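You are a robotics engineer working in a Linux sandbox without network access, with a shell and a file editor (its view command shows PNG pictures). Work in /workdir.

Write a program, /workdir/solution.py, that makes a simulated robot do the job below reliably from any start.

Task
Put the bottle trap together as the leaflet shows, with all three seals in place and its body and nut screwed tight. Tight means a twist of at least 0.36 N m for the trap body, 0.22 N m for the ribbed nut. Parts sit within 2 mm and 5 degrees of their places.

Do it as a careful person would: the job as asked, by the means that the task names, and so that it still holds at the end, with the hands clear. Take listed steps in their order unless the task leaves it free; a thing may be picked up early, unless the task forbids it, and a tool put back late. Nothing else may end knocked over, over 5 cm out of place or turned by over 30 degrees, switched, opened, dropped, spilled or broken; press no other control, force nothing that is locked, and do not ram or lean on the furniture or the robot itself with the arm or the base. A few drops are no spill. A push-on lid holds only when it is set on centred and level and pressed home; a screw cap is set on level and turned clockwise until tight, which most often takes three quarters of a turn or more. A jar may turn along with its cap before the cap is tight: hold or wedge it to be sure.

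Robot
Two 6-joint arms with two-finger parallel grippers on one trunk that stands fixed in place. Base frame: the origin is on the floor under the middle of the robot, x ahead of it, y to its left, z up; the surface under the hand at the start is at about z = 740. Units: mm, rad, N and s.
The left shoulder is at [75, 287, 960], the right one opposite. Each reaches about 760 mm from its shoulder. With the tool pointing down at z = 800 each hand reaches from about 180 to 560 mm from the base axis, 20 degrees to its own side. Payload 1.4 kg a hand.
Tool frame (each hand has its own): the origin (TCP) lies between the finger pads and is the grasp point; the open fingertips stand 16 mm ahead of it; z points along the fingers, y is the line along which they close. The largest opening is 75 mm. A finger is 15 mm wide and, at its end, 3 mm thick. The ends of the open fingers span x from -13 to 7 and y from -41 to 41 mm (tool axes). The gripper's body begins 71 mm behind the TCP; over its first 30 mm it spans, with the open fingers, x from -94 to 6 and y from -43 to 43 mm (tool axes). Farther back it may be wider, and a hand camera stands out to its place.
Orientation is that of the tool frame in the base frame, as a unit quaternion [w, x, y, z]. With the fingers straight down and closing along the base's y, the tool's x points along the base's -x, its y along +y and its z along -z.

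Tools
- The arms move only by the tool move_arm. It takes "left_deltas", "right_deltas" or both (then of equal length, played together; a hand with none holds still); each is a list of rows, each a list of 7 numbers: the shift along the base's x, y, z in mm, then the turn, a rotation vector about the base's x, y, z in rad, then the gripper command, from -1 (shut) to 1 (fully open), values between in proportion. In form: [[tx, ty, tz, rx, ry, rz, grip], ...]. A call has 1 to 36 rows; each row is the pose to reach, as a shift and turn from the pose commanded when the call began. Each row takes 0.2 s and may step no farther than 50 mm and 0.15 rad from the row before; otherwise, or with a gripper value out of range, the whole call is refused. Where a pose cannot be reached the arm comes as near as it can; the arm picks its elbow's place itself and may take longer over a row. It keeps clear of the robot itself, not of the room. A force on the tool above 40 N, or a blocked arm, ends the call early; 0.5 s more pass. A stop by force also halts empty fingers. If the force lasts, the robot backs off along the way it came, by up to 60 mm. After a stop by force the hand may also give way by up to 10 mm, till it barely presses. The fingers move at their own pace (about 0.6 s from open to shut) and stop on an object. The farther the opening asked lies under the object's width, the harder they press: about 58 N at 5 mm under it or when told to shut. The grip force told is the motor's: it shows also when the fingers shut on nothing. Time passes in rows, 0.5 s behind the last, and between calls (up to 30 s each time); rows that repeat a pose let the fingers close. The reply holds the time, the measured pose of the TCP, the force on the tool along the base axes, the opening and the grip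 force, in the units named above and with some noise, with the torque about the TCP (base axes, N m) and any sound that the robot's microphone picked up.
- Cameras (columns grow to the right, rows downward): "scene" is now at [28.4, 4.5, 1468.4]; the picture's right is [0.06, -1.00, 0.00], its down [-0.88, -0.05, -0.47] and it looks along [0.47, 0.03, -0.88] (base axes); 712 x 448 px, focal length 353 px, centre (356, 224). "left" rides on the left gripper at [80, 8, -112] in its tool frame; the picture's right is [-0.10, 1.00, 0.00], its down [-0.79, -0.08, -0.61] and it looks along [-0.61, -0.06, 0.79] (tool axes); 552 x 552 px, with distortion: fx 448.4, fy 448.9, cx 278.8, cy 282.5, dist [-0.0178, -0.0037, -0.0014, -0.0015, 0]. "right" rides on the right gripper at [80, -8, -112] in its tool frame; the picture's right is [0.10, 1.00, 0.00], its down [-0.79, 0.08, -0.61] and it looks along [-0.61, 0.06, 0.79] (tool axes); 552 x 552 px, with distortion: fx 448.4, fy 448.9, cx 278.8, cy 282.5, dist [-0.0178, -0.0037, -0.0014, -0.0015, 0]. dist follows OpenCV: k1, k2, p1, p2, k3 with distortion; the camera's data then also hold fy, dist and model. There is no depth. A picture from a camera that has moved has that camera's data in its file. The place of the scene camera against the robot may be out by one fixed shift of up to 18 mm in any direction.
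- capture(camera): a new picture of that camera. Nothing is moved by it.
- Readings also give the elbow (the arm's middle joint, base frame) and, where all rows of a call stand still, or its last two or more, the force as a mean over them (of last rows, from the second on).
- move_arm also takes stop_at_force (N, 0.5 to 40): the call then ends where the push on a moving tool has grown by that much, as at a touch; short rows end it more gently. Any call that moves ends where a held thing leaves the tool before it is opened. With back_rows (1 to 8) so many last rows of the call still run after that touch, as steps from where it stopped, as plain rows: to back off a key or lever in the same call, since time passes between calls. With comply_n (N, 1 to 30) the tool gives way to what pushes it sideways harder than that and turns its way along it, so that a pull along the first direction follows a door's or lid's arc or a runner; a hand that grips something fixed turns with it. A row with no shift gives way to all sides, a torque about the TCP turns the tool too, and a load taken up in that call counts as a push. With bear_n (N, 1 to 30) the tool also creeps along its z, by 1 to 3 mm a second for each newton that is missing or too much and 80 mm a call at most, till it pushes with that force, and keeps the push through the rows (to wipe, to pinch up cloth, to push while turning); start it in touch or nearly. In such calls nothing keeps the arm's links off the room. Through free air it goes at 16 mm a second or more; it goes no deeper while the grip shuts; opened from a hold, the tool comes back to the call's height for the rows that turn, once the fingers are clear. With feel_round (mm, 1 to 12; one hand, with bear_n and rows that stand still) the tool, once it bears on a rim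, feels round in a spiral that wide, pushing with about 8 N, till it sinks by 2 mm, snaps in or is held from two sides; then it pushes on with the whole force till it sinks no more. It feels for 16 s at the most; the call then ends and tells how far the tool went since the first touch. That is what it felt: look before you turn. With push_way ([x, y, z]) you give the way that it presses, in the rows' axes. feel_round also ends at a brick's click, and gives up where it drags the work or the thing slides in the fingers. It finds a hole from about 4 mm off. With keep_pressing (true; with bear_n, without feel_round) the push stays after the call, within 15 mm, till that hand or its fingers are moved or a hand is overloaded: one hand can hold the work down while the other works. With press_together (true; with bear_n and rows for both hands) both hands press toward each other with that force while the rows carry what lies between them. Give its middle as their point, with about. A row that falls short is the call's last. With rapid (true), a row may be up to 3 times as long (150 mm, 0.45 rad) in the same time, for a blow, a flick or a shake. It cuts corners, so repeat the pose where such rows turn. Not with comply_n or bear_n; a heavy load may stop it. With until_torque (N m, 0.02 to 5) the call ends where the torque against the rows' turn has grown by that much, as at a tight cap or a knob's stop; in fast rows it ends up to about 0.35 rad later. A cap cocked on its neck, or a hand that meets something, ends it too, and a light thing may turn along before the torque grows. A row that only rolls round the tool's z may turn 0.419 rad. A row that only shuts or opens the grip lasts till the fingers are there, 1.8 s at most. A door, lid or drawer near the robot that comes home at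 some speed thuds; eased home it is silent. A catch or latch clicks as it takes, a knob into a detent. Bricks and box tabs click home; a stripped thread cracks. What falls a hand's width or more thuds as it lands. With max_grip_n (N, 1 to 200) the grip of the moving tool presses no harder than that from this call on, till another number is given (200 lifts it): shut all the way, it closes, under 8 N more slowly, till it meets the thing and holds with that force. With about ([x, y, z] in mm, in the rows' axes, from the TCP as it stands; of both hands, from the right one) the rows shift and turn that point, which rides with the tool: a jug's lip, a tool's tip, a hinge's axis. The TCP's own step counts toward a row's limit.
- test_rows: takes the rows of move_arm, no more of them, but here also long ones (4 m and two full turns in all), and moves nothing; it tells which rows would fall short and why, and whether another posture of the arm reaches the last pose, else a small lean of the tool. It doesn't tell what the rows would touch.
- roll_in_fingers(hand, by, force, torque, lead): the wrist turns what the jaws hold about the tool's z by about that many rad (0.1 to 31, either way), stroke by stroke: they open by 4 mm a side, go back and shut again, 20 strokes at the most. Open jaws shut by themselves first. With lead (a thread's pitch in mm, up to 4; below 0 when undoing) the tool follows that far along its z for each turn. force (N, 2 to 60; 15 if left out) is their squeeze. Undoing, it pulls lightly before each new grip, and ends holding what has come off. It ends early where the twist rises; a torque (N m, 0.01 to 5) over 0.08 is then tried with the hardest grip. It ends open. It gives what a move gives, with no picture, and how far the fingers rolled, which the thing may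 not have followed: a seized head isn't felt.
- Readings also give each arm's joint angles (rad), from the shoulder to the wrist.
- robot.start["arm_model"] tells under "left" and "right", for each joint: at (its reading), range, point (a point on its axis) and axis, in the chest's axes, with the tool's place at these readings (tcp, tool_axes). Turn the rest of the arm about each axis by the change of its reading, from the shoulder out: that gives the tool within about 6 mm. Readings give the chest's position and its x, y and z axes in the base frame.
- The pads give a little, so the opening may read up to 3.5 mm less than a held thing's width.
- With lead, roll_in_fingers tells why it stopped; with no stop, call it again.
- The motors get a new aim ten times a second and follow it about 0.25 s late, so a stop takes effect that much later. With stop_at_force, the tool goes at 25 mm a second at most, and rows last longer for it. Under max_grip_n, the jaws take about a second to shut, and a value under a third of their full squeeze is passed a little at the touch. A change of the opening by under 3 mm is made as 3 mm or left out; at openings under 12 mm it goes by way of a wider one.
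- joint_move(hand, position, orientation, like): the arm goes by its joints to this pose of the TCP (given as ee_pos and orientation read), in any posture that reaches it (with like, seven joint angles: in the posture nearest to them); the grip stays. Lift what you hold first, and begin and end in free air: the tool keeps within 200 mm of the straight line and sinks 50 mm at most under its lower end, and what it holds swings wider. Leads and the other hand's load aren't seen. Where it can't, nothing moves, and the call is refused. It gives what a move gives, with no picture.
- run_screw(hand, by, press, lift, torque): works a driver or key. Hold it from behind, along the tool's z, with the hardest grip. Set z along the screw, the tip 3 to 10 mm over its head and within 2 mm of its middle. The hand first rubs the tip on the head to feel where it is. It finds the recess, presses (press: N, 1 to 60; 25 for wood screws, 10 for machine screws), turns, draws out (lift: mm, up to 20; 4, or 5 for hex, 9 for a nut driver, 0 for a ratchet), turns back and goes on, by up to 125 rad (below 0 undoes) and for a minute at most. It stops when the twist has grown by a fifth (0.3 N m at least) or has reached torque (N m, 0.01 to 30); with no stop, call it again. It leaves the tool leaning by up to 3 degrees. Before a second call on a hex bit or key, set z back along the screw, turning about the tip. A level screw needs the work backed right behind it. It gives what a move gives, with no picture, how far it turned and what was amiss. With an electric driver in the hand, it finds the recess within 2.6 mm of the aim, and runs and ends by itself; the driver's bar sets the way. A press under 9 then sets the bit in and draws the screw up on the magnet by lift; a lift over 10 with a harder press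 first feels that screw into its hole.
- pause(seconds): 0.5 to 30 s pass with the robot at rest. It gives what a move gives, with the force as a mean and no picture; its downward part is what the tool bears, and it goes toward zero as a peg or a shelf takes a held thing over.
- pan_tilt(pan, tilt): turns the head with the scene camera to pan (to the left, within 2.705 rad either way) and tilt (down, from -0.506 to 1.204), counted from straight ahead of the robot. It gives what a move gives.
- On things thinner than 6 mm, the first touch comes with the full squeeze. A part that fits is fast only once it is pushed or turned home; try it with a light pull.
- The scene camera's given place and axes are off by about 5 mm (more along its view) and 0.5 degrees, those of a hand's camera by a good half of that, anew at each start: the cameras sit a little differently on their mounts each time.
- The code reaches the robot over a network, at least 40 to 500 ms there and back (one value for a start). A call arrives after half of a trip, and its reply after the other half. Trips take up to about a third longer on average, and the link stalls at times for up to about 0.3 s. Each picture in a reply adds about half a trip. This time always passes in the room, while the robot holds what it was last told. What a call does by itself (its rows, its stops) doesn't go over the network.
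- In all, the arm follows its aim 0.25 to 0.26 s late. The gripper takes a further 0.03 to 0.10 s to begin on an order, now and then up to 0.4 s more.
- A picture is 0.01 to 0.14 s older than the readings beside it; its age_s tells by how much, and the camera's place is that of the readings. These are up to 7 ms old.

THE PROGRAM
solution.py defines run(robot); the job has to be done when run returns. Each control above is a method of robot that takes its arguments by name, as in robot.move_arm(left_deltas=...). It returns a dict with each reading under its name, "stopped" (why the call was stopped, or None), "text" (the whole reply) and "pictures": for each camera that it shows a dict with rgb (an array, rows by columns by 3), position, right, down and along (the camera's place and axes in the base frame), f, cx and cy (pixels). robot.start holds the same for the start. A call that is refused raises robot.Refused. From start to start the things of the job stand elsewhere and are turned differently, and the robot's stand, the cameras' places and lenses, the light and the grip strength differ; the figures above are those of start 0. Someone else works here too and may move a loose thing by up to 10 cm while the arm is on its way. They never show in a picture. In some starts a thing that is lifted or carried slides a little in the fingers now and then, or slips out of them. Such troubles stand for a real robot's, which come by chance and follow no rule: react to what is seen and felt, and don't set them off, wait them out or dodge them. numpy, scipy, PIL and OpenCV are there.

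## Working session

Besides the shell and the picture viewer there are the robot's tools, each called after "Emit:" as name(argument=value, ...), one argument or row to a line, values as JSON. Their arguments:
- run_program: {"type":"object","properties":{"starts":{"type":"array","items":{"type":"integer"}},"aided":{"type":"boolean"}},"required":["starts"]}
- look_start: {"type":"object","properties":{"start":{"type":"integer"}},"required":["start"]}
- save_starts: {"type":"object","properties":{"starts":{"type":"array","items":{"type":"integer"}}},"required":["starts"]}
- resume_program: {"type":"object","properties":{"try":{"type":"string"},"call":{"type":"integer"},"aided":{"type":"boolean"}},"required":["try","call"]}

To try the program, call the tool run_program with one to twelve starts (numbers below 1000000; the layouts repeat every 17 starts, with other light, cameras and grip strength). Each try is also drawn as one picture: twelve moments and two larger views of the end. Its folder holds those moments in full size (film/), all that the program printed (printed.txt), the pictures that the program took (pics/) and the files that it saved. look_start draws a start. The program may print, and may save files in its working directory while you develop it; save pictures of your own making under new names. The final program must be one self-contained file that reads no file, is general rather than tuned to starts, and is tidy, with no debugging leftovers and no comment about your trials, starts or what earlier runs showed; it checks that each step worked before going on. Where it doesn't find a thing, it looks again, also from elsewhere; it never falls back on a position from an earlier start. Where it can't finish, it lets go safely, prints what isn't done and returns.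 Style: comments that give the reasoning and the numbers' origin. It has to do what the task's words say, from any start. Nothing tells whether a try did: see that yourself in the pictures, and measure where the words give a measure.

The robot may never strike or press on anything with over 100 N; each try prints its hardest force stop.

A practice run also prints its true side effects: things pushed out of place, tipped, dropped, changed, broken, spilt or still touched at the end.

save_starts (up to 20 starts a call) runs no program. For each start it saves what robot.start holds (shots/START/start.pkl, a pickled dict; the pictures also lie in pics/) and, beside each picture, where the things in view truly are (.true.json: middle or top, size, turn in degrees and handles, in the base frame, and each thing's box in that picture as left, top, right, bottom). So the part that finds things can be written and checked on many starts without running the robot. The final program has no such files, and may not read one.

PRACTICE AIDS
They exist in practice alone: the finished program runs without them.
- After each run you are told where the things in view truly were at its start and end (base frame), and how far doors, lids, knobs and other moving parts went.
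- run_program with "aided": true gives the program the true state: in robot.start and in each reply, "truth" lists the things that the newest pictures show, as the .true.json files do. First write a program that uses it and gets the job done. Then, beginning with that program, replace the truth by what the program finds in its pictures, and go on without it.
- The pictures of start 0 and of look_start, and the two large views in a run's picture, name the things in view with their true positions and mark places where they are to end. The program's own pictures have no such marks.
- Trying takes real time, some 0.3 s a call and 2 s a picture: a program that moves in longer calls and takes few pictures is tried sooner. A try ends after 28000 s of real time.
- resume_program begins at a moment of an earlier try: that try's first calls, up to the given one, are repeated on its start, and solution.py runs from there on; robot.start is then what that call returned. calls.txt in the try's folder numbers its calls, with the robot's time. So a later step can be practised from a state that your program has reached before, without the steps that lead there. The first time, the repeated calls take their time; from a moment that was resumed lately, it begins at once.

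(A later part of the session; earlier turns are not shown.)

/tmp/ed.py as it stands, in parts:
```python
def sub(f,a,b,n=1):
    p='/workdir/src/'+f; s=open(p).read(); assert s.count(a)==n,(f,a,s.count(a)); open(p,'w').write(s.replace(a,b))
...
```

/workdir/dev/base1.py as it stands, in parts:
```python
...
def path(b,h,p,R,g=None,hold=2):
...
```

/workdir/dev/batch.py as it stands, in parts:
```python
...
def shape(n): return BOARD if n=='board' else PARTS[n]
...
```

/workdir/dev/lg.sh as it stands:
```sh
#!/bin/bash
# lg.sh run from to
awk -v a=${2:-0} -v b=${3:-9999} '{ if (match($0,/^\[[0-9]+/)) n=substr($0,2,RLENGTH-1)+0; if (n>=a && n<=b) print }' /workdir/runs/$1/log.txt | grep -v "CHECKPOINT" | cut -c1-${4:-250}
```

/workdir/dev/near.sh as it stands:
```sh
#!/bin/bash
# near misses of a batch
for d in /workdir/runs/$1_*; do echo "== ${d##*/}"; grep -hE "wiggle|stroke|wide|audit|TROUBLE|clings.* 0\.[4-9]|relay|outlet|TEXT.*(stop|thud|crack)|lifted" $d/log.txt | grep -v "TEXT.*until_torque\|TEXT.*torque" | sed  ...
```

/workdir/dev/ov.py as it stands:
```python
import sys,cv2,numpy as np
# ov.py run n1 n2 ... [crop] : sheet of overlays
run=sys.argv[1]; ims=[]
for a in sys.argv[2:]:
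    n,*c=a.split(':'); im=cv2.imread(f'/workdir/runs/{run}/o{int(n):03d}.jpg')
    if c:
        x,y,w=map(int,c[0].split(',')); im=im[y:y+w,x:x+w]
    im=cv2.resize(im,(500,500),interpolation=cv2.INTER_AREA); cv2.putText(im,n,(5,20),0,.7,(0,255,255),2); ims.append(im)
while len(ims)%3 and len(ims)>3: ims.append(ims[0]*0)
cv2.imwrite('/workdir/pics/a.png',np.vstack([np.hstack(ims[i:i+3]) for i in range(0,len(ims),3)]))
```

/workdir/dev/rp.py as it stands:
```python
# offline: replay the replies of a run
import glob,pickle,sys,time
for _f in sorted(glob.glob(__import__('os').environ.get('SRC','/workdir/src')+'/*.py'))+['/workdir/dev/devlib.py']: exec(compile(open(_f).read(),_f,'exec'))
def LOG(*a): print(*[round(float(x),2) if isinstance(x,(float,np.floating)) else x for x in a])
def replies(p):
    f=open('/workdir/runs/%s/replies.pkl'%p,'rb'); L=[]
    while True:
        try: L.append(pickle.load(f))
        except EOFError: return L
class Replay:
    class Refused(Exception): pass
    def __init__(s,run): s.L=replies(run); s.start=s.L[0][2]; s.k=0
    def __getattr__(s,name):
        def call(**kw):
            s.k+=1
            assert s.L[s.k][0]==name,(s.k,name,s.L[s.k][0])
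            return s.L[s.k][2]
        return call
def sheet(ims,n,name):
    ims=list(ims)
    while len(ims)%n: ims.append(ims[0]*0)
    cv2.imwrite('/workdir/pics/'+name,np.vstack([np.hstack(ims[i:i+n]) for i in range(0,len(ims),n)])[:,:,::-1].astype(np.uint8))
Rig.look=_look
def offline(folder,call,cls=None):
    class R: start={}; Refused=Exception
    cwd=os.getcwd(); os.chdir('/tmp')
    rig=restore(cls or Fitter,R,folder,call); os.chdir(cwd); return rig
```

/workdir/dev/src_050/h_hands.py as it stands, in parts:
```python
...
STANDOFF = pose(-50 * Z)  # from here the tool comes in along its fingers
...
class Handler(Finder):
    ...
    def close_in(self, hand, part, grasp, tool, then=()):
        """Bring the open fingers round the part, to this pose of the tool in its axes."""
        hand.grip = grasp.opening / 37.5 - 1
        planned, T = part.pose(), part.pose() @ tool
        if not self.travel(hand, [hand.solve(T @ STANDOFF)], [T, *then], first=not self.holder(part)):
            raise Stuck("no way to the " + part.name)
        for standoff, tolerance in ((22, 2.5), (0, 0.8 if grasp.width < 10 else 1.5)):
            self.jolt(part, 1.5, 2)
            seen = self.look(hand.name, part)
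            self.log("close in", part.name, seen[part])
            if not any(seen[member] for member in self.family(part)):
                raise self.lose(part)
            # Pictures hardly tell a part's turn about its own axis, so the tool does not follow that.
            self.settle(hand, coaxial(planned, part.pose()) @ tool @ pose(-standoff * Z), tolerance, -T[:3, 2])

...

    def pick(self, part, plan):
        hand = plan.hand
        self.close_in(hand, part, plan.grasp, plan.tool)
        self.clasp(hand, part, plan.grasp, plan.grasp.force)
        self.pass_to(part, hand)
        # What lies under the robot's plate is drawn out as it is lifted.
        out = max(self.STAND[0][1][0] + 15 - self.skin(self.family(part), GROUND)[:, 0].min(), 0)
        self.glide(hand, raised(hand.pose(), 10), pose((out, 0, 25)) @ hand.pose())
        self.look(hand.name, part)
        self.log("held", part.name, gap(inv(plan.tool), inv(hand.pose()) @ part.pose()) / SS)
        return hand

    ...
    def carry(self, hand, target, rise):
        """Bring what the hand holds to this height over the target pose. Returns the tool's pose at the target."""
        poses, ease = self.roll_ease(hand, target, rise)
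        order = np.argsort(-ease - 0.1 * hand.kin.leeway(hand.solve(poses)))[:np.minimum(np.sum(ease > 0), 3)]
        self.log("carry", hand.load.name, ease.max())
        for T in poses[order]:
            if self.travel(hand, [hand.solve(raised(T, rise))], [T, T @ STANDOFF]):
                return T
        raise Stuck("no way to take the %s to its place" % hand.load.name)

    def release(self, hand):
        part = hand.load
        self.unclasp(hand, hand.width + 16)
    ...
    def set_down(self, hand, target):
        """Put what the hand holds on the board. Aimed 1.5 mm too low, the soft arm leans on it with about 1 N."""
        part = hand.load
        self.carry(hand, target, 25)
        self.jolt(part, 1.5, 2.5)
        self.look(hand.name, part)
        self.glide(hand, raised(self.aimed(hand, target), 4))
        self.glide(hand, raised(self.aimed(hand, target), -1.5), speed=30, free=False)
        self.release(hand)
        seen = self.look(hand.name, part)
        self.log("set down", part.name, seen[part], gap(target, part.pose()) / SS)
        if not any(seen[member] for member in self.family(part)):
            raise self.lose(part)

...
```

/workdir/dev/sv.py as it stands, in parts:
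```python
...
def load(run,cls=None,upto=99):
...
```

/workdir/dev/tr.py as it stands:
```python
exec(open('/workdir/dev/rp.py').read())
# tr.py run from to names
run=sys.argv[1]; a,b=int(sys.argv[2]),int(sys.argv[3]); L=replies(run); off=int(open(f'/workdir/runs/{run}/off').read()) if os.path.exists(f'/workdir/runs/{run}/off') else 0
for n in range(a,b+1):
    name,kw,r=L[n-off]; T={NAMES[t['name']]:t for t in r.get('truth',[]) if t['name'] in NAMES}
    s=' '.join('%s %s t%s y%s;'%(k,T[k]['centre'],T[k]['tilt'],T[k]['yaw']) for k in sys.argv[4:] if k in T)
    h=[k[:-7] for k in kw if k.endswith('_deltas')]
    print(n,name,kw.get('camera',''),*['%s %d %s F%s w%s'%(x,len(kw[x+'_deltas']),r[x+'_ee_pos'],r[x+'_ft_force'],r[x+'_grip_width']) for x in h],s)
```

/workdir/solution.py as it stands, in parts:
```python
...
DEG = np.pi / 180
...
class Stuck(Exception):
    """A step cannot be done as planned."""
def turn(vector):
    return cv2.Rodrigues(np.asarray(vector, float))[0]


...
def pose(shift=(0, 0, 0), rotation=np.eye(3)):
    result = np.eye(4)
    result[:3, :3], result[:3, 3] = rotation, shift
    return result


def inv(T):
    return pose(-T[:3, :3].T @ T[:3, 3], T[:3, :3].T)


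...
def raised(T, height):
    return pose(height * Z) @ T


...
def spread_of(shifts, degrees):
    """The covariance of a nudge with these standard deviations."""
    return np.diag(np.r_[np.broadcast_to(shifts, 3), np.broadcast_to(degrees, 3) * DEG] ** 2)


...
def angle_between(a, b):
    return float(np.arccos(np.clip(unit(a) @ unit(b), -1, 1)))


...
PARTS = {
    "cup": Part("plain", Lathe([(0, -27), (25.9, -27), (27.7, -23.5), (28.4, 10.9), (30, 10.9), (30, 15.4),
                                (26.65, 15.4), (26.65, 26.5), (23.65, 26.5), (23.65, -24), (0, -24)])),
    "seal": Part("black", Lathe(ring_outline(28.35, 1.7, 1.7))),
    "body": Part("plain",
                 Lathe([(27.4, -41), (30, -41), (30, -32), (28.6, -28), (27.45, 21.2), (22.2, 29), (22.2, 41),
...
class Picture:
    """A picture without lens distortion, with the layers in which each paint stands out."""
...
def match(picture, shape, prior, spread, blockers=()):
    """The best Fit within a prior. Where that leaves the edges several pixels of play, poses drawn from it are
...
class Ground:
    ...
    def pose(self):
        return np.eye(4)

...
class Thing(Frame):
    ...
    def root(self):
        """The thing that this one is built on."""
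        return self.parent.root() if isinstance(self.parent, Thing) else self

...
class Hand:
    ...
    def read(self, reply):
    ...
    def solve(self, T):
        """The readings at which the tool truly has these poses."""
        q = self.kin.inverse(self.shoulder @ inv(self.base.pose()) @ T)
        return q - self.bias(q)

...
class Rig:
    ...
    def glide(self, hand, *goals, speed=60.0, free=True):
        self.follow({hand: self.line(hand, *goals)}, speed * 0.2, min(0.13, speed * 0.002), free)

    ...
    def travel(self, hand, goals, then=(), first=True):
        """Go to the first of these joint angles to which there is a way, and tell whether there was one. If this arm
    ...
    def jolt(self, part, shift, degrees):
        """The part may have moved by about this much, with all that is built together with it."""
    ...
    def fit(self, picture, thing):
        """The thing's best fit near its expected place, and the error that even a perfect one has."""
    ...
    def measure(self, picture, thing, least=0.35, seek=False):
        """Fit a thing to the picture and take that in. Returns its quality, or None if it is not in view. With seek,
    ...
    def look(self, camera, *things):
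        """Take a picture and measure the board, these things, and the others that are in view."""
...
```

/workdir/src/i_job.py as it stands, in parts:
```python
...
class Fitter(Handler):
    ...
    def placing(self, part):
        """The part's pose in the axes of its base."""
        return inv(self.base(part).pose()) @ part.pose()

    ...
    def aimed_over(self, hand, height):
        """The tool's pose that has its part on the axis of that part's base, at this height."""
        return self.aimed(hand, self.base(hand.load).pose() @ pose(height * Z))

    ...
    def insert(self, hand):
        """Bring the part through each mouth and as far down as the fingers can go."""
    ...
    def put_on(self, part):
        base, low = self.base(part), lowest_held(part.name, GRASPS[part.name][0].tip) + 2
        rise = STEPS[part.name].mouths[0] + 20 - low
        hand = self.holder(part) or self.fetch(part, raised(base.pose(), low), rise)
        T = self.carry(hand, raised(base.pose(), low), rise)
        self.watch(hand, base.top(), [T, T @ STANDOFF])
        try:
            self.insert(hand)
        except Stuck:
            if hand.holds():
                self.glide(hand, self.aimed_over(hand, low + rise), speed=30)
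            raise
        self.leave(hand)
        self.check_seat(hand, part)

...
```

```bash
cd /workdir; dev/near.sh 050 80 16; dev/lg.sh 050_start141 185 420 200 | grep -v "TRUTH" | head -150
```

```text
== 050_start136
135 lifted body 0.71 17.72 0.05|158 outlet 8 9 [-27.7 -19.7 -14.9]|171 outlet 3 9 [-33.4 -11.3 -4.8]|280 outlet 3 9 [-1.9 -0.2 0. ]|306 lifted nut 0.69 19.82 -1.46|307 outlet 14 24 [-28.8 7.8 38.5]|311 outlet 4 9 [-21.7 -18.4 -7.9]|344 outlet 4 9 [-19.6 -13.8 -11.5]|354 relay pipe -5.96 0.99 left [461.2 248.4 765.1] [-0.8 0.6 0. ]|
== 050_start137
147 lifted body 0.55 23.18 -1.4|162 outlet 3 9 [-6. -1.2 1.3]|171 outlet 0 9 [0. 0. 0.7]|172 outlet 3 9 [-8.7 -4.4 -4.2]|180 outlet 3 9 [-21.2 -12.2 -11.2]|181 outlet 3 9 [-12.1 -7.7 11.3]|192 outlet 4 9 [-5.9 -5.1 -0.8]|324 lifted nut 0.59 19.96 0.38|325 outlet 13 24 [-16. -13.4 47.1]|329 outlet 5 9 [0. 0.5 2.1]|357 outlet 5 9 [0. 0. 0.]|370 outlet 0 9 [-0.4 0.1 2.2]|
== 050_start138
72 wide seal 0.2 0.81 [-8.6 1.1 4. 2.6 6.5 0. ]|115 lifted body 0.66 20.11 -0.67|129 outlet 4 9 [-15.9 -15. -2.1]|130 outlet 3 9 [-6.7 -4.8 -4. ]|139 outlet 3 9 [-11.5 -11. 31.5]|151 outlet 3 9 [-0.1 0.2 6.2]|152 outlet 4 9 [-1.7 -1.5 -1. ]|275 lifted nut 0.71 18.83 -0.88|276 outlet 13 24 [ 1.7 3. 33.2]|291 outlet 5 9 [-7.4 -4.2 21.5]|
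== 050_start139
135 lifted body 0.78 21.43 0.12|149 outlet 7 9 [-15. -14.8 -6.4]|158 outlet 8 9 [0. 0. 0.1]|159 wide body 0.57 0.57 [-0. -0. -0. -0. -0. 0.1]|168 wide body 0.59 0.59 [-0. 0. 0. -0. 0. -0.]|188 relay tube -1.0 1.0 left [368.2 248.6 768.3] [0.7 0.7 0. ]|328 lifted nut 0.71 19.24 -0.98|329 outlet 14 24 [ 3.1 21.4 23.1]|333 outlet 5 9 [-5.8 0. 24.7]|373 outlet 5 9 [-0.2 0. 3.5]|383 relay pipe -1.8 0.36 left [409.7 268.7 765.2] [-0.7 0.7 -0. ]|
== 050_start140
72 relay body 0.29 0.99 left [493.3 -36.2 779.4] [0.5 0.9 0. ]|123 wide body 0.66 0.63 [ 0. -0.3 0.1 -0.1 0. -0.8]|136 lifted body 0.73 21.77 0.14|150 outlet 3 9 [-12.5 -11.7 30.6]|159 outlet 4 9 [-17.5 -12.9 -2.2]|160 outlet 3 9 [-6.2 -2.3 2.8]|172 outlet 3 9 [-7.7 -6.3 29.1]|291 lifted nut 0.75 18.36 0.92|292 outlet 14 24 [-11.5 -11.1 28.9]|326 outlet 6 9 [ 0. 5.5 12.6]|327 outlet 2 9 [-20.5 -19.4 19.1]|329 outlet 4 9 [-22.7 -21.2 -9.5]|
== 050_start141
137 lifted body 0.77 19.2 0.38|161 outlet 3 9 [0. 2.2 2.8]|216 TROUBLE Stuck('the tube could not be centred') False|217 audit tube|234 TROUBLE Stuck('the tube could not be centred') False|246 TROUBLE Stuck('the tube is not where it was') False|252 relay tube -5.98 1.0 left [327.2 136.7 798.4] [0. 0. 1.]|337 stroke cone right 1.25 [-0.7 0.7 -0. ] [-0.7 0.7 0. ] [ 0.2 0.2 -1. ]|352 stroke cone right 1.25 [-0.5 0.9 -0. ] [-0.5 0.9 0. ] [ 0.2 0.1 -1. ]|365 TROUBLE Stuck('the cone is not on its seat') False|421 outlet 2 9 [-0.6 0. 0. ]| TEXT 433 ['stopped in row 5 (right hand): the held thing left the tool; the com|433 TROUBLE Stuck('a part slipped out of the fingers') False|
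== 050_start142
75 relay body -1.0 1.0 left [443.6 -9.7 784.1] [0.7 0.7 0. ]|95 outlet 0 9 [-12.1 -11.5 -8.4]|95 wide body 0.66 0.62 [-0.1 0.2 -0. 1. 0.2 -0.3]|111 wide cup 0.65 0.63 [-0.1 -0. -0.2 0. 0.1 2.9]|132 lifted body 0.73 23.49 -2.07|146 outlet 3 9 [-15.9 -8.8 -6.6]|147 outlet 3 9 [-3.3 -2.7 11.6]|165 outlet 3 9 [-10.4 -6.3 21.7]|309 wiggle nut 54.0 [ 1.8 -0.8 49.1]|328 lifted nut 0.77 15.46 1.03|329 outlet 15 24 [-17.5 -16.5 40.7]|360 outlet 4 9 [-21.2 -13.9 -11.4]|370 outlet 4 9 [-4.6 -4. -0.7]|
== 050_start143
133 lifted body 0.72 23.92 -1.24|147 outlet 3 9 [-17.7 -16. -5.1]|148 outlet 0 9 [-21.3 -15.8 -10.4]|178 relay tube -2.4 0.41 right [ 450.7 -157.7 767.9] [ 0.8 -0.6 -0. ]|286 outlet 5 9 [-1.1 -0.9 2.5]|312 lifted nut 0.74 20.44 -1.75|313 outlet 15 24 [ 0.7 29.9 38.8]|317 outlet 3 9 [-4.6 -4.3 3.3]|327 outlet 2 9 [-11.9 -9.8 0.6]|358 outlet 8 9 [-19.6 -18.1 -6.1]|358 wide nut 0.18 0.49 [ 7.4 -5.8 -1.8 2.7 2.1 -3.6]|
== 050_start145
50 TROUBLE Stuck('the seal is not where it was') False|142 lifted body 0.79 20.67 -1.27|160 outlet 3 9 [-7.2 -3.1 16.1]|168 outlet 3 9 [-11.2 -9.6 6.1]|220 wide tube 0.7 0.73 [ 0.5 -1.4 0.8 -2.6 -0.3 3.4]|221 wiggle tube 73.2 [-0.3 -0.8 73.3]|290 wide nut 0.62 0.61 [-0.1 -0.1 -0.1 -0.4 0.4 -1.9]|309 lifted nut 0.84 22.39 -1.37|310 outlet 13 24 [-14.4 3.1 79.3]|417 wide washer 0.8 0.82 [ 0.4 1.6 -0.7 0. -0. 0.2]|
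[190 387/680] set down body 0.67 [-2.5 -1.3  1.1 -0.4 -0.2 48.9]
[190 387/680] plan tube 1.0 left tilt 60.0
[192 391/684] close in tube 0.77
[194 393/687] close in tube 0.8
[196 397/690] clasp tube 36.2 27.2
[198 399/693] held tube [ 0.1  0.1 -0.8 -1.4  0.4  1.7]
[198 399/693] carry tube 1.0
[203 412/717] looks [('body', [0.69, None]), ('tube', [0.0, 0.0])]
[203 412/717] end tube 1.19 2.58
[203 412/717] align tube [ -0.5   0.4 106.1] [-0.9  0.8] [ 0.5 -0.5]
[205 412/723] looks [('body', [0.68, None]), ('tube', [0.0, 0.0])]
[205 412/723] end tube 1.05 3.03
[205 412/723] align tube [ -0.2   0.3 105.9] [-0.7  0.7] [ 0.6 -0.5]
[207 412/726] looks [('body', [0.67, None]), ('tube', [0.0, 0.0])]
[207 412/726] end tube 0.83 3.43
[207 412/726] align tube [  0.    0.2 105.7] [-0.5  0.6] [ 0.7 -0.5]
[209 412/730] looks [('body', [0.69, None]), ('tube', [0.0, 0.0])]
[209 412/730] end tube 0.71 3.79
[209 412/730] align tube [  0.3   0.2 105.6] [-0.3  0.6] [ 0.8 -0.4]
[211 412/734] looks [('body', [0.69, None]), ('tube', [0.0, 0.0])]
[211 412/734] end tube 0.6 4.12
[211 412/734] align tube [  0.5   0.2 105.5] [-0.2  0.6] [ 0.8 -0.4]
[213 412/737] looks [('body', [0.68, None]), ('tube', [0.0, 0.0])]
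[213 412/737] end tube 0.52 4.42
[213 412/737] align tube [  0.7   0.1 105.4] [0.  0.5] [ 0.9 -0.4]
[215 412/741] looks [('body', [0.69, None]), ('tube', [0.0, 0.0])]
[215 412/741] end tube 0.46 4.71
[215 412/741] align tube [  0.9   0.1 105.3] [0.1 0.4] [ 0.9 -0.5]
[216 422/744] TROUBLE Stuck('the tube could not be centred') False
[217 424/745] audit tube
[217 424/745] carry tube 1.0
[221 426/753] looks [('body', [0.66, None]), ('tube', [0.0, 0.0])]
[221 426/753] end tube 1.07 4.98
[221 426/753] align tube [  0.8   0.5 106.6] [0.6 0.9] [ 0.2 -0.5]
[223 426/757] looks [('body', [0.64, None]), ('tube', [0.0, 0.0])]
[223 426/757] end tube 1.15 5.23
[223 426/757] align tube [  0.9   0.5 106.6] [0.7 0.9] [ 0.2 -0.5]
[225 426/761] looks [('body', [0.65, None]), ('tube', [0.0, 0.0])]
[225 426/761] end tube 1.26 5.48
[225 426/761] align tube [  1.1   0.5 106.6] [0.9 0.9] [ 0.2 -0.5]
[227 426/765] looks [('body', [0.64, None]), ('tube', [0.0, 0.0])]
[227 426/765] end tube 1.31 5.71
[227 426/765] align tube [  1.2   0.5 106.6] [1.  0.9] [ 0.2 -0.5]
[229 426/768] looks [('body', [0.65, None]), ('tube', [0.0, 0.0])]
[229 426/768] end tube 1.31 5.93
[229 426/768] align tube [  1.2   0.4 106.5] [1.  0.9] [ 0.3 -0.5]
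[231 426/772] looks [('body', [0.65, None]), ('tube', [0.0, 0.0])]
[231 426/772] end tube 1.4 6.15
[231 426/772] align tube [  1.3   0.5 106.5] [1.1 0.9] [ 0.3 -0.5]
[233 426/776] looks [('body', [0.66, None]), ('tube', [0.0, 0.0])]
[233 426/776] end tube 1.5 6.36
[233 426/776] align tube [  1.4   0.5 106.5] [1.2 0.9] [ 0.3 -0.5]
[234 437/778] TROUBLE Stuck('the tube could not be centred') False
[235 439/781] carry tube 1.0
[243 451/801] set down tube 0.43 [15.6 -5.5 12.2  3.6  6.1 60.3]
[243 451/807] site [ 485.5 -146.   777.7] [99.] [170.2] 16 16 6.53
[243 451/807] plan tube 1.0 right tilt 45.0
[246 464/817] close in tube 0.0
[246 464/817] TROUBLE Stuck('the tube is not where it was') False
[250 473/824] snapshot [-185.7  -56.    15. ] 370 43 left
[252 477/828] snapshot [-224.2  -28.1   18.6] 260 14 left
[252 477/829] found tube 0.76 [-224.2  -27.8   18.1] [-7.4  6.7  0.4] [(0.48, 'tube')]
[252 477/836] relay tube -5.98 1.0 left [327.2 136.7 798.4] [0. 0. 1.]
[254 488/847] close in tube 0.66
[256 490/850] close in tube 0.68
[258 495/854] clasp tube 31.0 28.2
[260 496/858] held tube [ 0.3 -0.8  1.7 -0.5  0.1 -3.8]
[260 496/858] carry tube 1.0
[268 509/879] set down tube 0.71 [  0.3   0.    1.2  -0.1   0.2 -49. ]
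[268 509/879] plan tube 1.0 right tilt 30.0
[271 517/885] close in tube 0.75
[274 521/890] close in tube 0.68
[277 526/894] clasp tube 36.6 28.3
[279 528/898] held tube [ 0.8 -0.5  0.2  0.1 -0.5 -2.6]
[279 528/898] carry tube 1.0
[283 536/912] looks [('body', [0.63, None]), ('tube', [0.73, 0.58])]
[283 536/912] end tube 4.12 1.11
[283 536/912] align tube [  4.1   0.9 109. ] [4.  0.8] [0.  0.2]
[289 543/926] looks [('body', [0.62, 0.64]), ('tube', [0.7, 0.59])]
[289 543/926] end tube 1.63 0.46
[289 543/926] align tube [ 0.   1.3 93.8] [-0.1  1.6] [ 0.1 -0.3]
[292 546/931] looks [('body', [0.63, 0.64]), ('tube', [0.7, 0.6])]
[292 546/931] end tube 1.12 0.46
[292 546/931] align tube [ 0.8  0.5 93.9] [0.9 0.7] [-0.1 -0.3]
[295 548/936] looks [('body', [0.63, 0.69]), ('tube', [0.72, 0.59])]
[295 548/936] end tube 0.65 0.45
[295 548/936] align tube [ 0.3  0.2 93.7] [0.4 0.5] [-0.1 -0.3]
[296 551/938] lower tube 81.5 [-0.1  0.3 81.9] [0.3 0.4 0.6]
[298 551/941] looks [('body', [0.62, 0.62]), ('tube', [0.71, 0.6])]
[298 551/941] end tube 0.4 0.45
[298 551/941] align tube [ 0.   0.2 82.1] [0.  0.4] [ 0.  -0.2]
[303 556/951] looks [('body', [0.63, 0.61]), ('tube', [0.72, 0.58])]
[303 556/951] end tube 0.61 0.46
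[303 556/951] align tube [-0.2 -0.4 77.4] [-0.2 -0.6] [0.  0.2]
[304 559/953] lower tube 65.2 [-1.   0.3 65.7] [0.9 0.7 0.6]
[305 562/957] lower tube 2.46 [-1.4  0.7  3.3] [0.8 0.5 1.1]
[310 566/967] looks [('body', [0.63, 0.68])]
[310 566/967] seat tube 0.61 [-1.4  1.   1.9] [-0.1 -1.3]
[310 566/967] plan cone 0.94 right tilt 0.0
[312 572/971] close in cone 0.94
[314 574/975] close in cone 0.93
[318 582/984] clasp cone 5.6 17.8
[320 584/988] held cone [ 0.5 -0.4  1.   1.4  4.9  0. ]
[320 584/988] carry cone 0.69
[325 599/1013] looks [('body', [0.61, 0.61]), ('cone', [0.93, 0.85])]
[325 599/1013] end cone 2.41 0.31
[325 599/1013] align cone [-0.5 -2.3 66.9] [-0.5 -2.4] [-0.8  0.9]
[330 606/1025] looks [('body', [0.58, 0.58]), ('cone', [0.8, 0.8])]
[330 606/1025] end cone 0.56 0.28
[330 606/1025] align cone [-0.4 -0.3 49.4] [-0.4 -0.4] [0.5 0.8]
[331 609/1027] lower cone 44.93 [-0.2  0.9 45.1] [-5.8 -2.7 -0.1]
[335 613/1033] clings cone 0.05
[337 613/1037] looks [('body', [0.53, 0.53]), ('cone', [0.89, 0.87])]
[337 613/1037] seat cone 0.89 [0.1 2.  1.9] [ 0.2 -7.9]
[337 613/1037] stroke cone right 1.25 [-0.7  0.7 -0. ] [-0.7  0.7  0. ] [ 0.2  0.2 -1. ]
[342 627/1051] looks [('body', [0.52, 0.61]), ('cone', [0.9, 0.94])]
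[346 632/1056] looks [('body', [0.51, 0.59]), ('cone', [0.91, 0.94])]
[352 640/1067] looks [('body', [0.5, 0.56]), ('cone', [0.93, 0.95])]
[352 640/1067] seat cone 0.95 [0.5 1.9 1.8] [-2.4 -7.3]
[352 640/1067] stroke cone right 1.25 [-0.5  0.9 -0. ] [-0.5  0.9  0. ] [ 0.2  0.1 -1. ]
[356 645/1074] looks [('body', [0.58, 0.58]), ('cone', [0.9, 0.96])]
[359 649/1079] looks [('body', [0.58, 0.56]), ('cone', [0.9, 0.95])]
[365 657/1090] looks [('body', [0.59, 0.54]), ('cone', [0.92, 0.95])]
[365 657/1090] seat cone 0.95 [0.5 1.9 1.5] [-2.5 -7.3]
[365 657/1090] TROUBLE Stuck('the cone is not on its seat') False
[366 660/1093] plan cone 1.0 right tilt 15.0
[368 662/1096] close in cone 0.95
[370 664/1099] close in cone 0.94
[372 670/1103] clasp cone 5.8 18.2
[374 671/1107] held cone [ 0.8 -1.6  1.9 -2.1  0.9  0.6]
[374 671/1107] carry cone 1.0
[378 676/1116] looks [('body', [0.61, 0.62]), ('cone', [0.82, 0.93])]
[378 676/1116] end cone 0.79 0.33
[378 676/1116] align cone [ 0.3 -0.8 65.3] [ 0.3 -0.7] [ 0.2 -0.8]
[385 685/1129] looks [('body', [0.58, 0.58]), ('cone', [0.84, 0.91])]
[385 685/1129] end cone 0.81 0.31
[385 685/1129] align cone [ 0.7  0.4 50.4] [0.7 0.4] [-0.3  0.2]
[388 687/1135] looks [('body', [0.58, 0.57]), ('cone', [0.83, 0.91])]
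[388 687/1135] end cone 0.64 0.3
[388 687/1135] align cone [ 0.5  0.3 50.2] [0.5 0.3] [-0.3  0.2]
[389 690/1137] lower cone 44.38 [-0.7  0.2 43.3] [-8.6 -2.5 -1.1]
[393 695/1144] clings cone 0.11
[395 695/1147] looks [('body', [0.6, 0.61]), ('cone', [0.9, 0.96])]
[395 695/1147] seat cone 0.96 [ 0.   0.3 -0.9] [ 0.1 -0.2]
[395 695/1147] plan nut 1.0 right tilt 15.0
[397 700/1152] close in nut 0.62
[399 702/1154] close in nut 0.61
[401 706/1158] clasp nut 53.2 28.4
[403 708/1161] held nut [ 1.   0.1 -0.5  0.4 -0.6 -5.1]
[403 708/1161] carry nut 1.0
```

```bash
cd /workdir && python dev/ov.py 050_start141 198 202 203 243 && python dev/tr.py 050_start141 196 250 tube body | head -40
```

```text
196 move_arm  left 1 [469.9, 357.8, 770.8] F[-1.0, -0.4, 0.5] w36.2 tube [473.0, 304.0, 757.0] t88 y3.0; body [491.0, -136.0, 836.0] t0 y49.0;
197 move_arm  left 5 [470.1, 357.9, 793.9] F[3.4, 2.2, -3.4] w36.2 tube [473.0, 304.0, 780.0] t88 y3.0; body [491.0, -136.0, 836.0] t0 y49.0;
198 capture left tube [473.0, 304.0, 780.0] t88 y3.0; body [491.0, -136.0, 836.0] t0 y49.0;
199 move_arm  right 19 [250.9, -302.3, 991.2] F[1.2, 0.8, 2.2] w59.2 tube [473.0, 304.0, 780.0] t88 y3.0; body [491.0, -136.0, 836.0] t0 y49.0;
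200 move_arm  left 21 [479.0, -142.0, 1004.8] F[6.5, -5.4, 1.3] w36.4 tube [508.0, -167.0, 960.0] t36 y-80.0; body [491.0, -136.0, 836.0] t0 y49.0;
201 move_arm  right 10 [452.4, -250.1, 949.7] F[-3.0, 2.1, -1.0] w59.2 tube [508.0, -167.0, 959.0] t36 y-80.0; body [491.0, -136.0, 836.0] t0 y49.0;
202 capture right tube [508.0, -167.0, 959.0] t36 y-80.0; body [491.0, -136.0, 836.0] t0 y49.0;
203 capture left tube [508.0, -167.0, 959.0] t36 y-80.0; body [491.0, -136.0, 836.0] t0 y49.0;
204 capture right tube [508.0, -167.0, 959.0] t36 y-80.0; body [491.0, -136.0, 836.0] t0 y49.0;
205 capture left tube [508.0, -167.0, 959.0] t36 y-80.0; body [491.0, -136.0, 836.0] t0 y49.0;
206 capture right tube [508.0, -167.0, 959.0] t36 y-80.0; body [491.0, -136.0, 836.0] t0 y49.0;
207 capture left tube [508.0, -167.0, 959.0] t36 y-80.0; body [491.0, -136.0, 836.0] t0 y49.0;
208 capture right tube [508.0, -167.0, 959.0] t36 y-80.0; body [491.0, -136.0, 836.0] t0 y49.0;
209 capture left tube [508.0, -167.0, 959.0] t36 y-80.0; body [491.0, -136.0, 836.0] t0 y49.0;
210 capture right tube [508.0, -167.0, 959.0] t36 y-80.0; body [491.0, -136.0, 836.0] t0 y49.0;
211 capture left tube [508.0, -167.0, 959.0] t36 y-80.0; body [491.0, -136.0, 836.0] t0 y49.0;
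212 capture right tube [508.0, -167.0, 959.0] t36 y-80.0; body [491.0, -136.0, 836.0] t0 y49.0;
213 capture left tube [508.0, -167.0, 959.0] t36 y-80.0; body [491.0, -136.0, 836.0] t0 y49.0;
214 capture right tube [508.0, -167.0, 959.0] t36 y-80.0; body [491.0, -136.0, 836.0] t0 y49.0;
215 capture left tube [508.0, -167.0, 959.0] t36 y-80.0; body [491.0, -136.0, 836.0] t0 y49.0;
216 move_arm  left 2 [477.9, -142.0, 1004.3] F[-0.4, 0.5, -1.9] w36.4 tube [508.0, -166.0, 959.0] t36 y-80.0; body [491.0, -136.0, 836.0] t0 y49.0;
217 pause  tube [508.0, -166.0, 959.0] t36 y-80.0; body [491.0, -136.0, 836.0] t0 y49.0;
218 move_arm  left 1 [477.9, -141.7, 1004.8] F[0.4, -0.1, -1.2] w36.4 tube [508.0, -166.0, 960.0] t36 y-80.0; body [491.0, -136.0, 836.0] t0 y49.0;
219 move_arm  right 1 [451.5, -249.2, 949.9] F[-5.3, 1.4, -0.3] w59.2 tube [508.0, -166.0, 960.0] t36 y-80.0; body [491.0, -136.0, 836.0] t0 y49.0;
220 capture right tube [508.0, -166.0, 960.0] t36 y-80.0; body [491.0, -136.0, 836.0] t0 y49.0;
221 capture left tube [508.0, -166.0, 960.0] t36 y-80.0; body [491.0, -136.0, 836.0] t0 y49.0;
222 capture right tube [508.0, -166.0, 960.0] t36 y-80.0; body [491.0, -136.0, 836.0] t0 y49.0;
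223 capture left tube [508.0, -166.0, 960.0] t36 y-80.0; body [491.0, -136.0, 836.0] t0 y49.0;
224 capture right tube [508.0, -166.0, 960.0] t36 y-80.0; body [491.0, -136.0, 836.0] t0 y49.0;
225 capture left tube [508.0, -166.0, 960.0] t36 y-80.0; body [491.0, -136.0, 836.0] t0 y49.0;
226 capture right tube [508.0, -166.0, 960.0] t36 y-80.0; body [491.0, -136.0, 836.0] t0 y49.0;
227 capture left tube [508.0, -166.0, 960.0] t36 y-80.0; body [491.0, -136.0, 836.0] t0 y49.0;
228 capture right tube [508.0, -166.0, 960.0] t36 y-80.0; body [491.0, -136.0, 836.0] t0 y49.0;
229 capture left tube [508.0, -166.0, 961.0] t36 y-80.0; body [491.0, -136.0, 836.0] t0 y49.0;
230 capture right tube [508.0, -166.0, 961.0] t36 y-80.0; body [491.0, -136.0, 836.0] t0 y49.0;
231 capture left tube [508.0, -166.0, 961.0] t36 y-80.0; body [491.0, -136.0, 836.0] t0 y49.0;
232 capture right tube [508.0, -166.0, 961.0] t36 y-80.0; body [491.0, -136.0, 836.0] t0 y49.0;
233 capture left tube [508.0, -166.0, 961.0] t36 y-80.0; body [491.0, -136.0, 836.0] t0 y49.0;
234 move_arm  left 2 [476.8, -142.9, 1006.1] F[0.9, -1.7, -0.5] w36.4 tube [507.0, -167.0, 962.0] t36 y-80.0; body [491.0, -136.0, 836.0] t0 y49.0;
235 pause  tube [507.0, -167.0, 962.0] t36 y-80.0; body [491.0, -136.0, 836.0] t0 y49.0;
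```

View /workdir/pics/a.png

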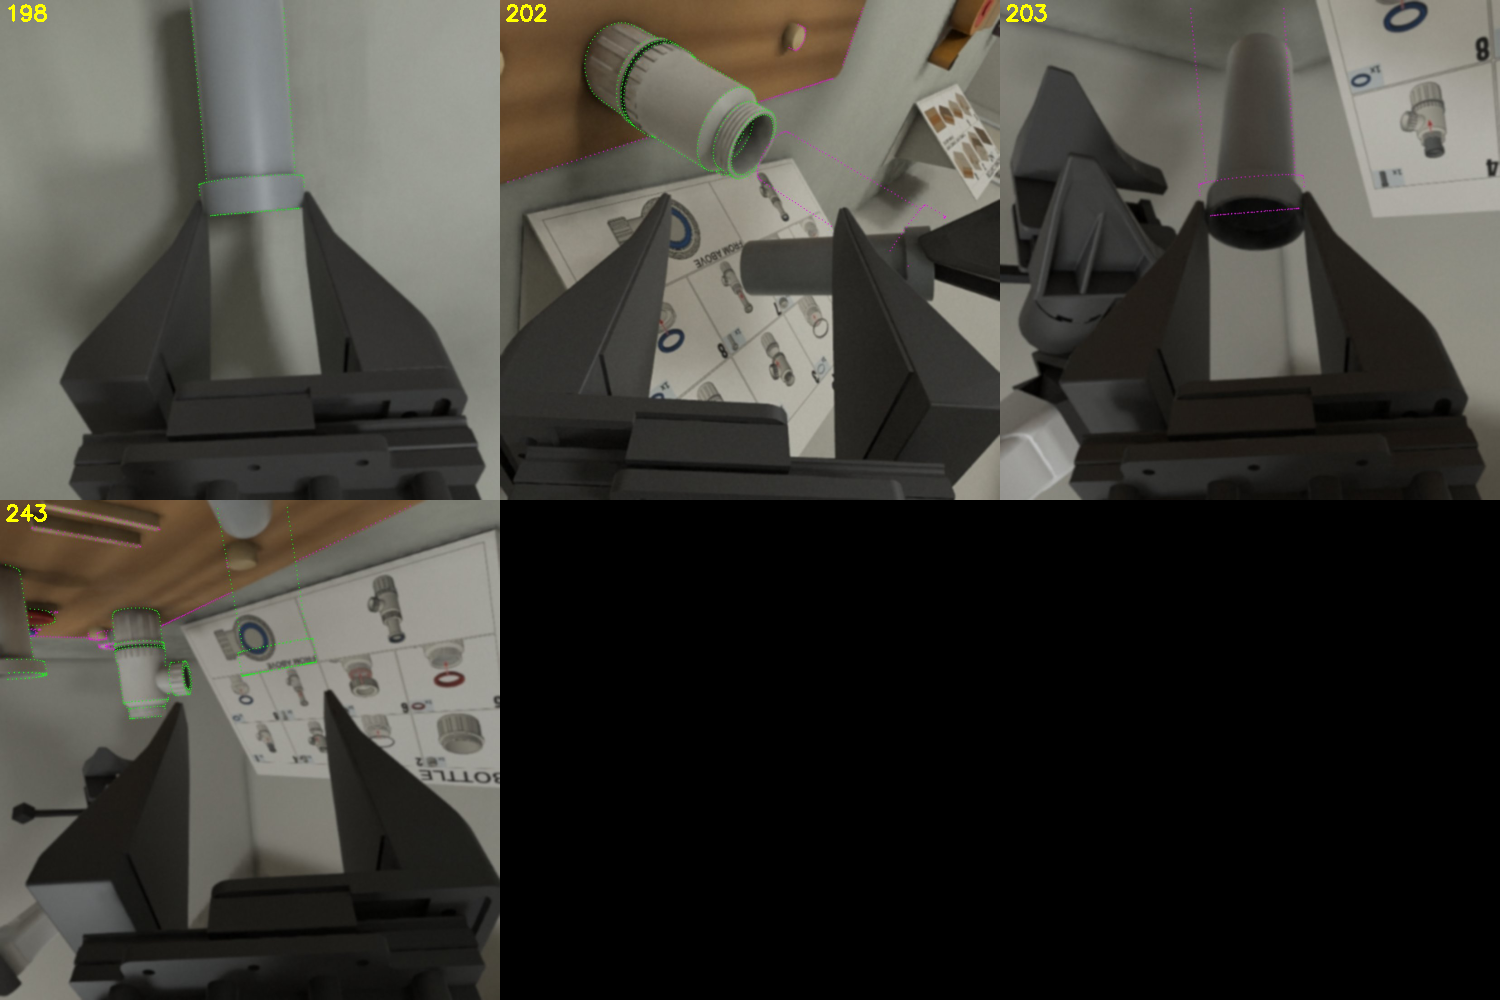

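```bash
cd /workdir && cat > /tmp/e3.py <<'EOF'
exec(open('/tmp/ed.py').read())
sub('h_hands.py','''    def pick(self, part, plan):
''','''    def swung(self, hand):
        """Look at the held part, and tell whether it has swung by much round the line between the pads."""
        part, before = hand.load, hand.load.pose()
        if self.look(hand.name, part)[part] == 0:
            picture, held = self.picture(hand.name), inv(hand.pose()) @ before
            swings = [pose(9 * Z, turn(Y * degrees * DEG)) @ pose(-9 * Z) for degrees in range(-90, 91, 10)]
            fits = [match(picture, part.shape, inv(hand.eye.local) @ T @ held, spread_of(2.5, 4)) for T in swings]
            scores = [fit.likeness * (fit.share > 0.3) for fit in fits]
            self.log("swing", part.name, np.argmax(scores) * 10 - 90, np.array(scores) * 10)
            if max(scores) > 0.5:
                part.root().local = swings[np.argmax(scores)] @ part.root().local
                self.jolt(part, 2.5, 4)
                self.measure(picture, part)
        return angle_between(before[:3, 2], part.pose()[:3, 2]) > 10 * DEG

    def pick(self, part, plan):
''')
sub('h_hands.py','''        self.look(hand.name, part)
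        self.log("held"''','''        self.swung(hand)
        self.log("held"''')
sub('h_hands.py','''            if self.travel(hand, [hand.solve(raised(T, rise))], [T, T @ STANDOFF]):
                return T
''','''            if self.travel(hand, [hand.solve(raised(T, rise))], [T, T @ STANDOFF]):
                self.jolt(hand.load, 1.5, 2.5)
                if self.swung(hand):
                    raise Stuck("the %s has swung in the fingers" % hand.load.name)
                return T
''')
sub('h_hands.py','''        self.carry(hand, target, 25)
        self.jolt(part, 1.5, 2.5)
        self.look(hand.name, part)
''','''        self.carry(hand, target, 25)
''')
sub('i_job.py','''                self.glide(hand, self.aimed_over(hand, low + rise), speed=30)
            raise''','''                self.glide(hand, raised(hand.pose(), max(low + rise - self.placing(part)[2, 3], 5)), speed=30)
            raise''')
EOF
python /tmp/e3.py; sed -i 's/most=4$/most=9/' dev/x21.py; dev/mk.sh dev/x21.py dev/x22.py; cat > /tmp/t1.py <<'EOF'
import sys; sys.path.insert(0,'/workdir')
exec(open('/workdir/solution.py').read())
import glob
def looks(run):
    f=open('/workdir/runs/%s/looks.pkl'%run,'rb')
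    while True:
        try: yield pickle.load(f)
        except EOFError: return
def pic(d):
    P=Picture.__new__(Picture); P.f,P.centre=d['f'],d['centre']; P.rgb=d['rgb'].astype(np.float32); P.size=np.array(P.rgb.shape[1::-1])
    P.free=np.unpackbits(d['free'])[:P.size.prod()].reshape(P.rgb.shape[:2]); P.slopes,P.maps,P.small={},{},None; return P
st=pickle.load(open('/workdir/runs/050_start141/cp216.pkl','rb'))[0]
for d in looks('050_start141'):
    if d['n'] in (198,203,221,260,279,320,403):
        name={260:'tube',279:'tube',320:'cone',403:'nut'}.get(d['n'],'tube')
        E=st[d['camera']+'_eye']['local']; P=pic(d); held=E@d['poses'][name]; t=time.time()
        swings = [pose(9 * Z, turn(Y * degrees * DEG)) @ pose(-9 * Z) for degrees in range(-90, 91, 10)]
        fits = [match(P, PARTS[name], inv(E) @ T @ held, spread_of(2.5, 4)) for T in swings]
        print(d['n'],name,np.array([f.likeness*(f.share>.3) for f in fits])*10,time.time()-t)
EOF
cd /tmp && python /tmp/t1.py
```

```text
198 tube [1.1 1.1 1.3 1.3 1.8 2.2 1.9 2.8 7.7 7.5 7.3 3.3 2.7 2.7 2.5 2.4 0.9 0.6 1.2] 1.281583547592163
203 tube [2.8 1.9 2.5 2.5 3.2 4.7 4.7 2.5 2.5 1.6 2.3 2.2 1.9 2.8 3.  3.  2.8 1.7 2.9] 1.2034504413604736
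221 tube [2.2 2.1 2.5 2.5 4.7 4.8 4.8 2.5 2.4 1.9 2.8 2.4 2.1 2.8 3.1 3.1 3.  1.6 1.4] 0.9693715572357178
260 tube [1.9 2.3 1.8 1.7 1.5 2.1 1.9 3.8 5.8 5.9 5.9 3.4 2.3 2.2 2.1 2.9 3.7 3.7 3.8] 0.8815462589263916
279 tube [1.  0.9 1.3 2.3 2.2 2.3 2.7 2.8 6.4 6.4 6.5 3.6 3.1 2.6 2.6 3.4 3.  2.9 2.6] 0.7641034126281738
320 cone [5.3 5.3 5.3 2.9 3.1 3.6 4.4 9.2 9.2 9.2 9.2 9.2 5.1 4.3 2.  2.  5.1 7.2 7.2] 0.628922700881958
403 nut [3.5 2.8 2.2 2.1 2.7 3.2 3.5 3.4 6.2 6.4 6.3 6.3 2.8 3.6 2.4 2.3 3.2 3.2 3.2] 0.7104465961456299
```

```bash
cd /workdir && cat > /tmp/e4.py <<'EOF'
exec(open('/tmp/ed.py').read())
sub('h_hands.py','range(-90, 91, 10)]','range(-70, 71, 10)]')
sub('h_hands.py','np.argmax(scores) * 10 - 90','np.argmax(scores) * 10 - 70')
sub('h_hands.py','if max(scores) > 0.5:\n                part.root()','if max(scores) > max(0.42, 1.5 * np.median(scores)):  # clear of the chance fits\n                part.root()')
EOF
python /tmp/e4.py; python dev/final.py /tmp/final.py;  dev/mk.sh dev/x21.py dev/x22.py; cp -r src dev/src_051
```

```text
unused in edges {'step'}
unused in edges {'step', 'eye'}
unused in edges {'step', 'eye'}
2383 lines; over 120: []
```

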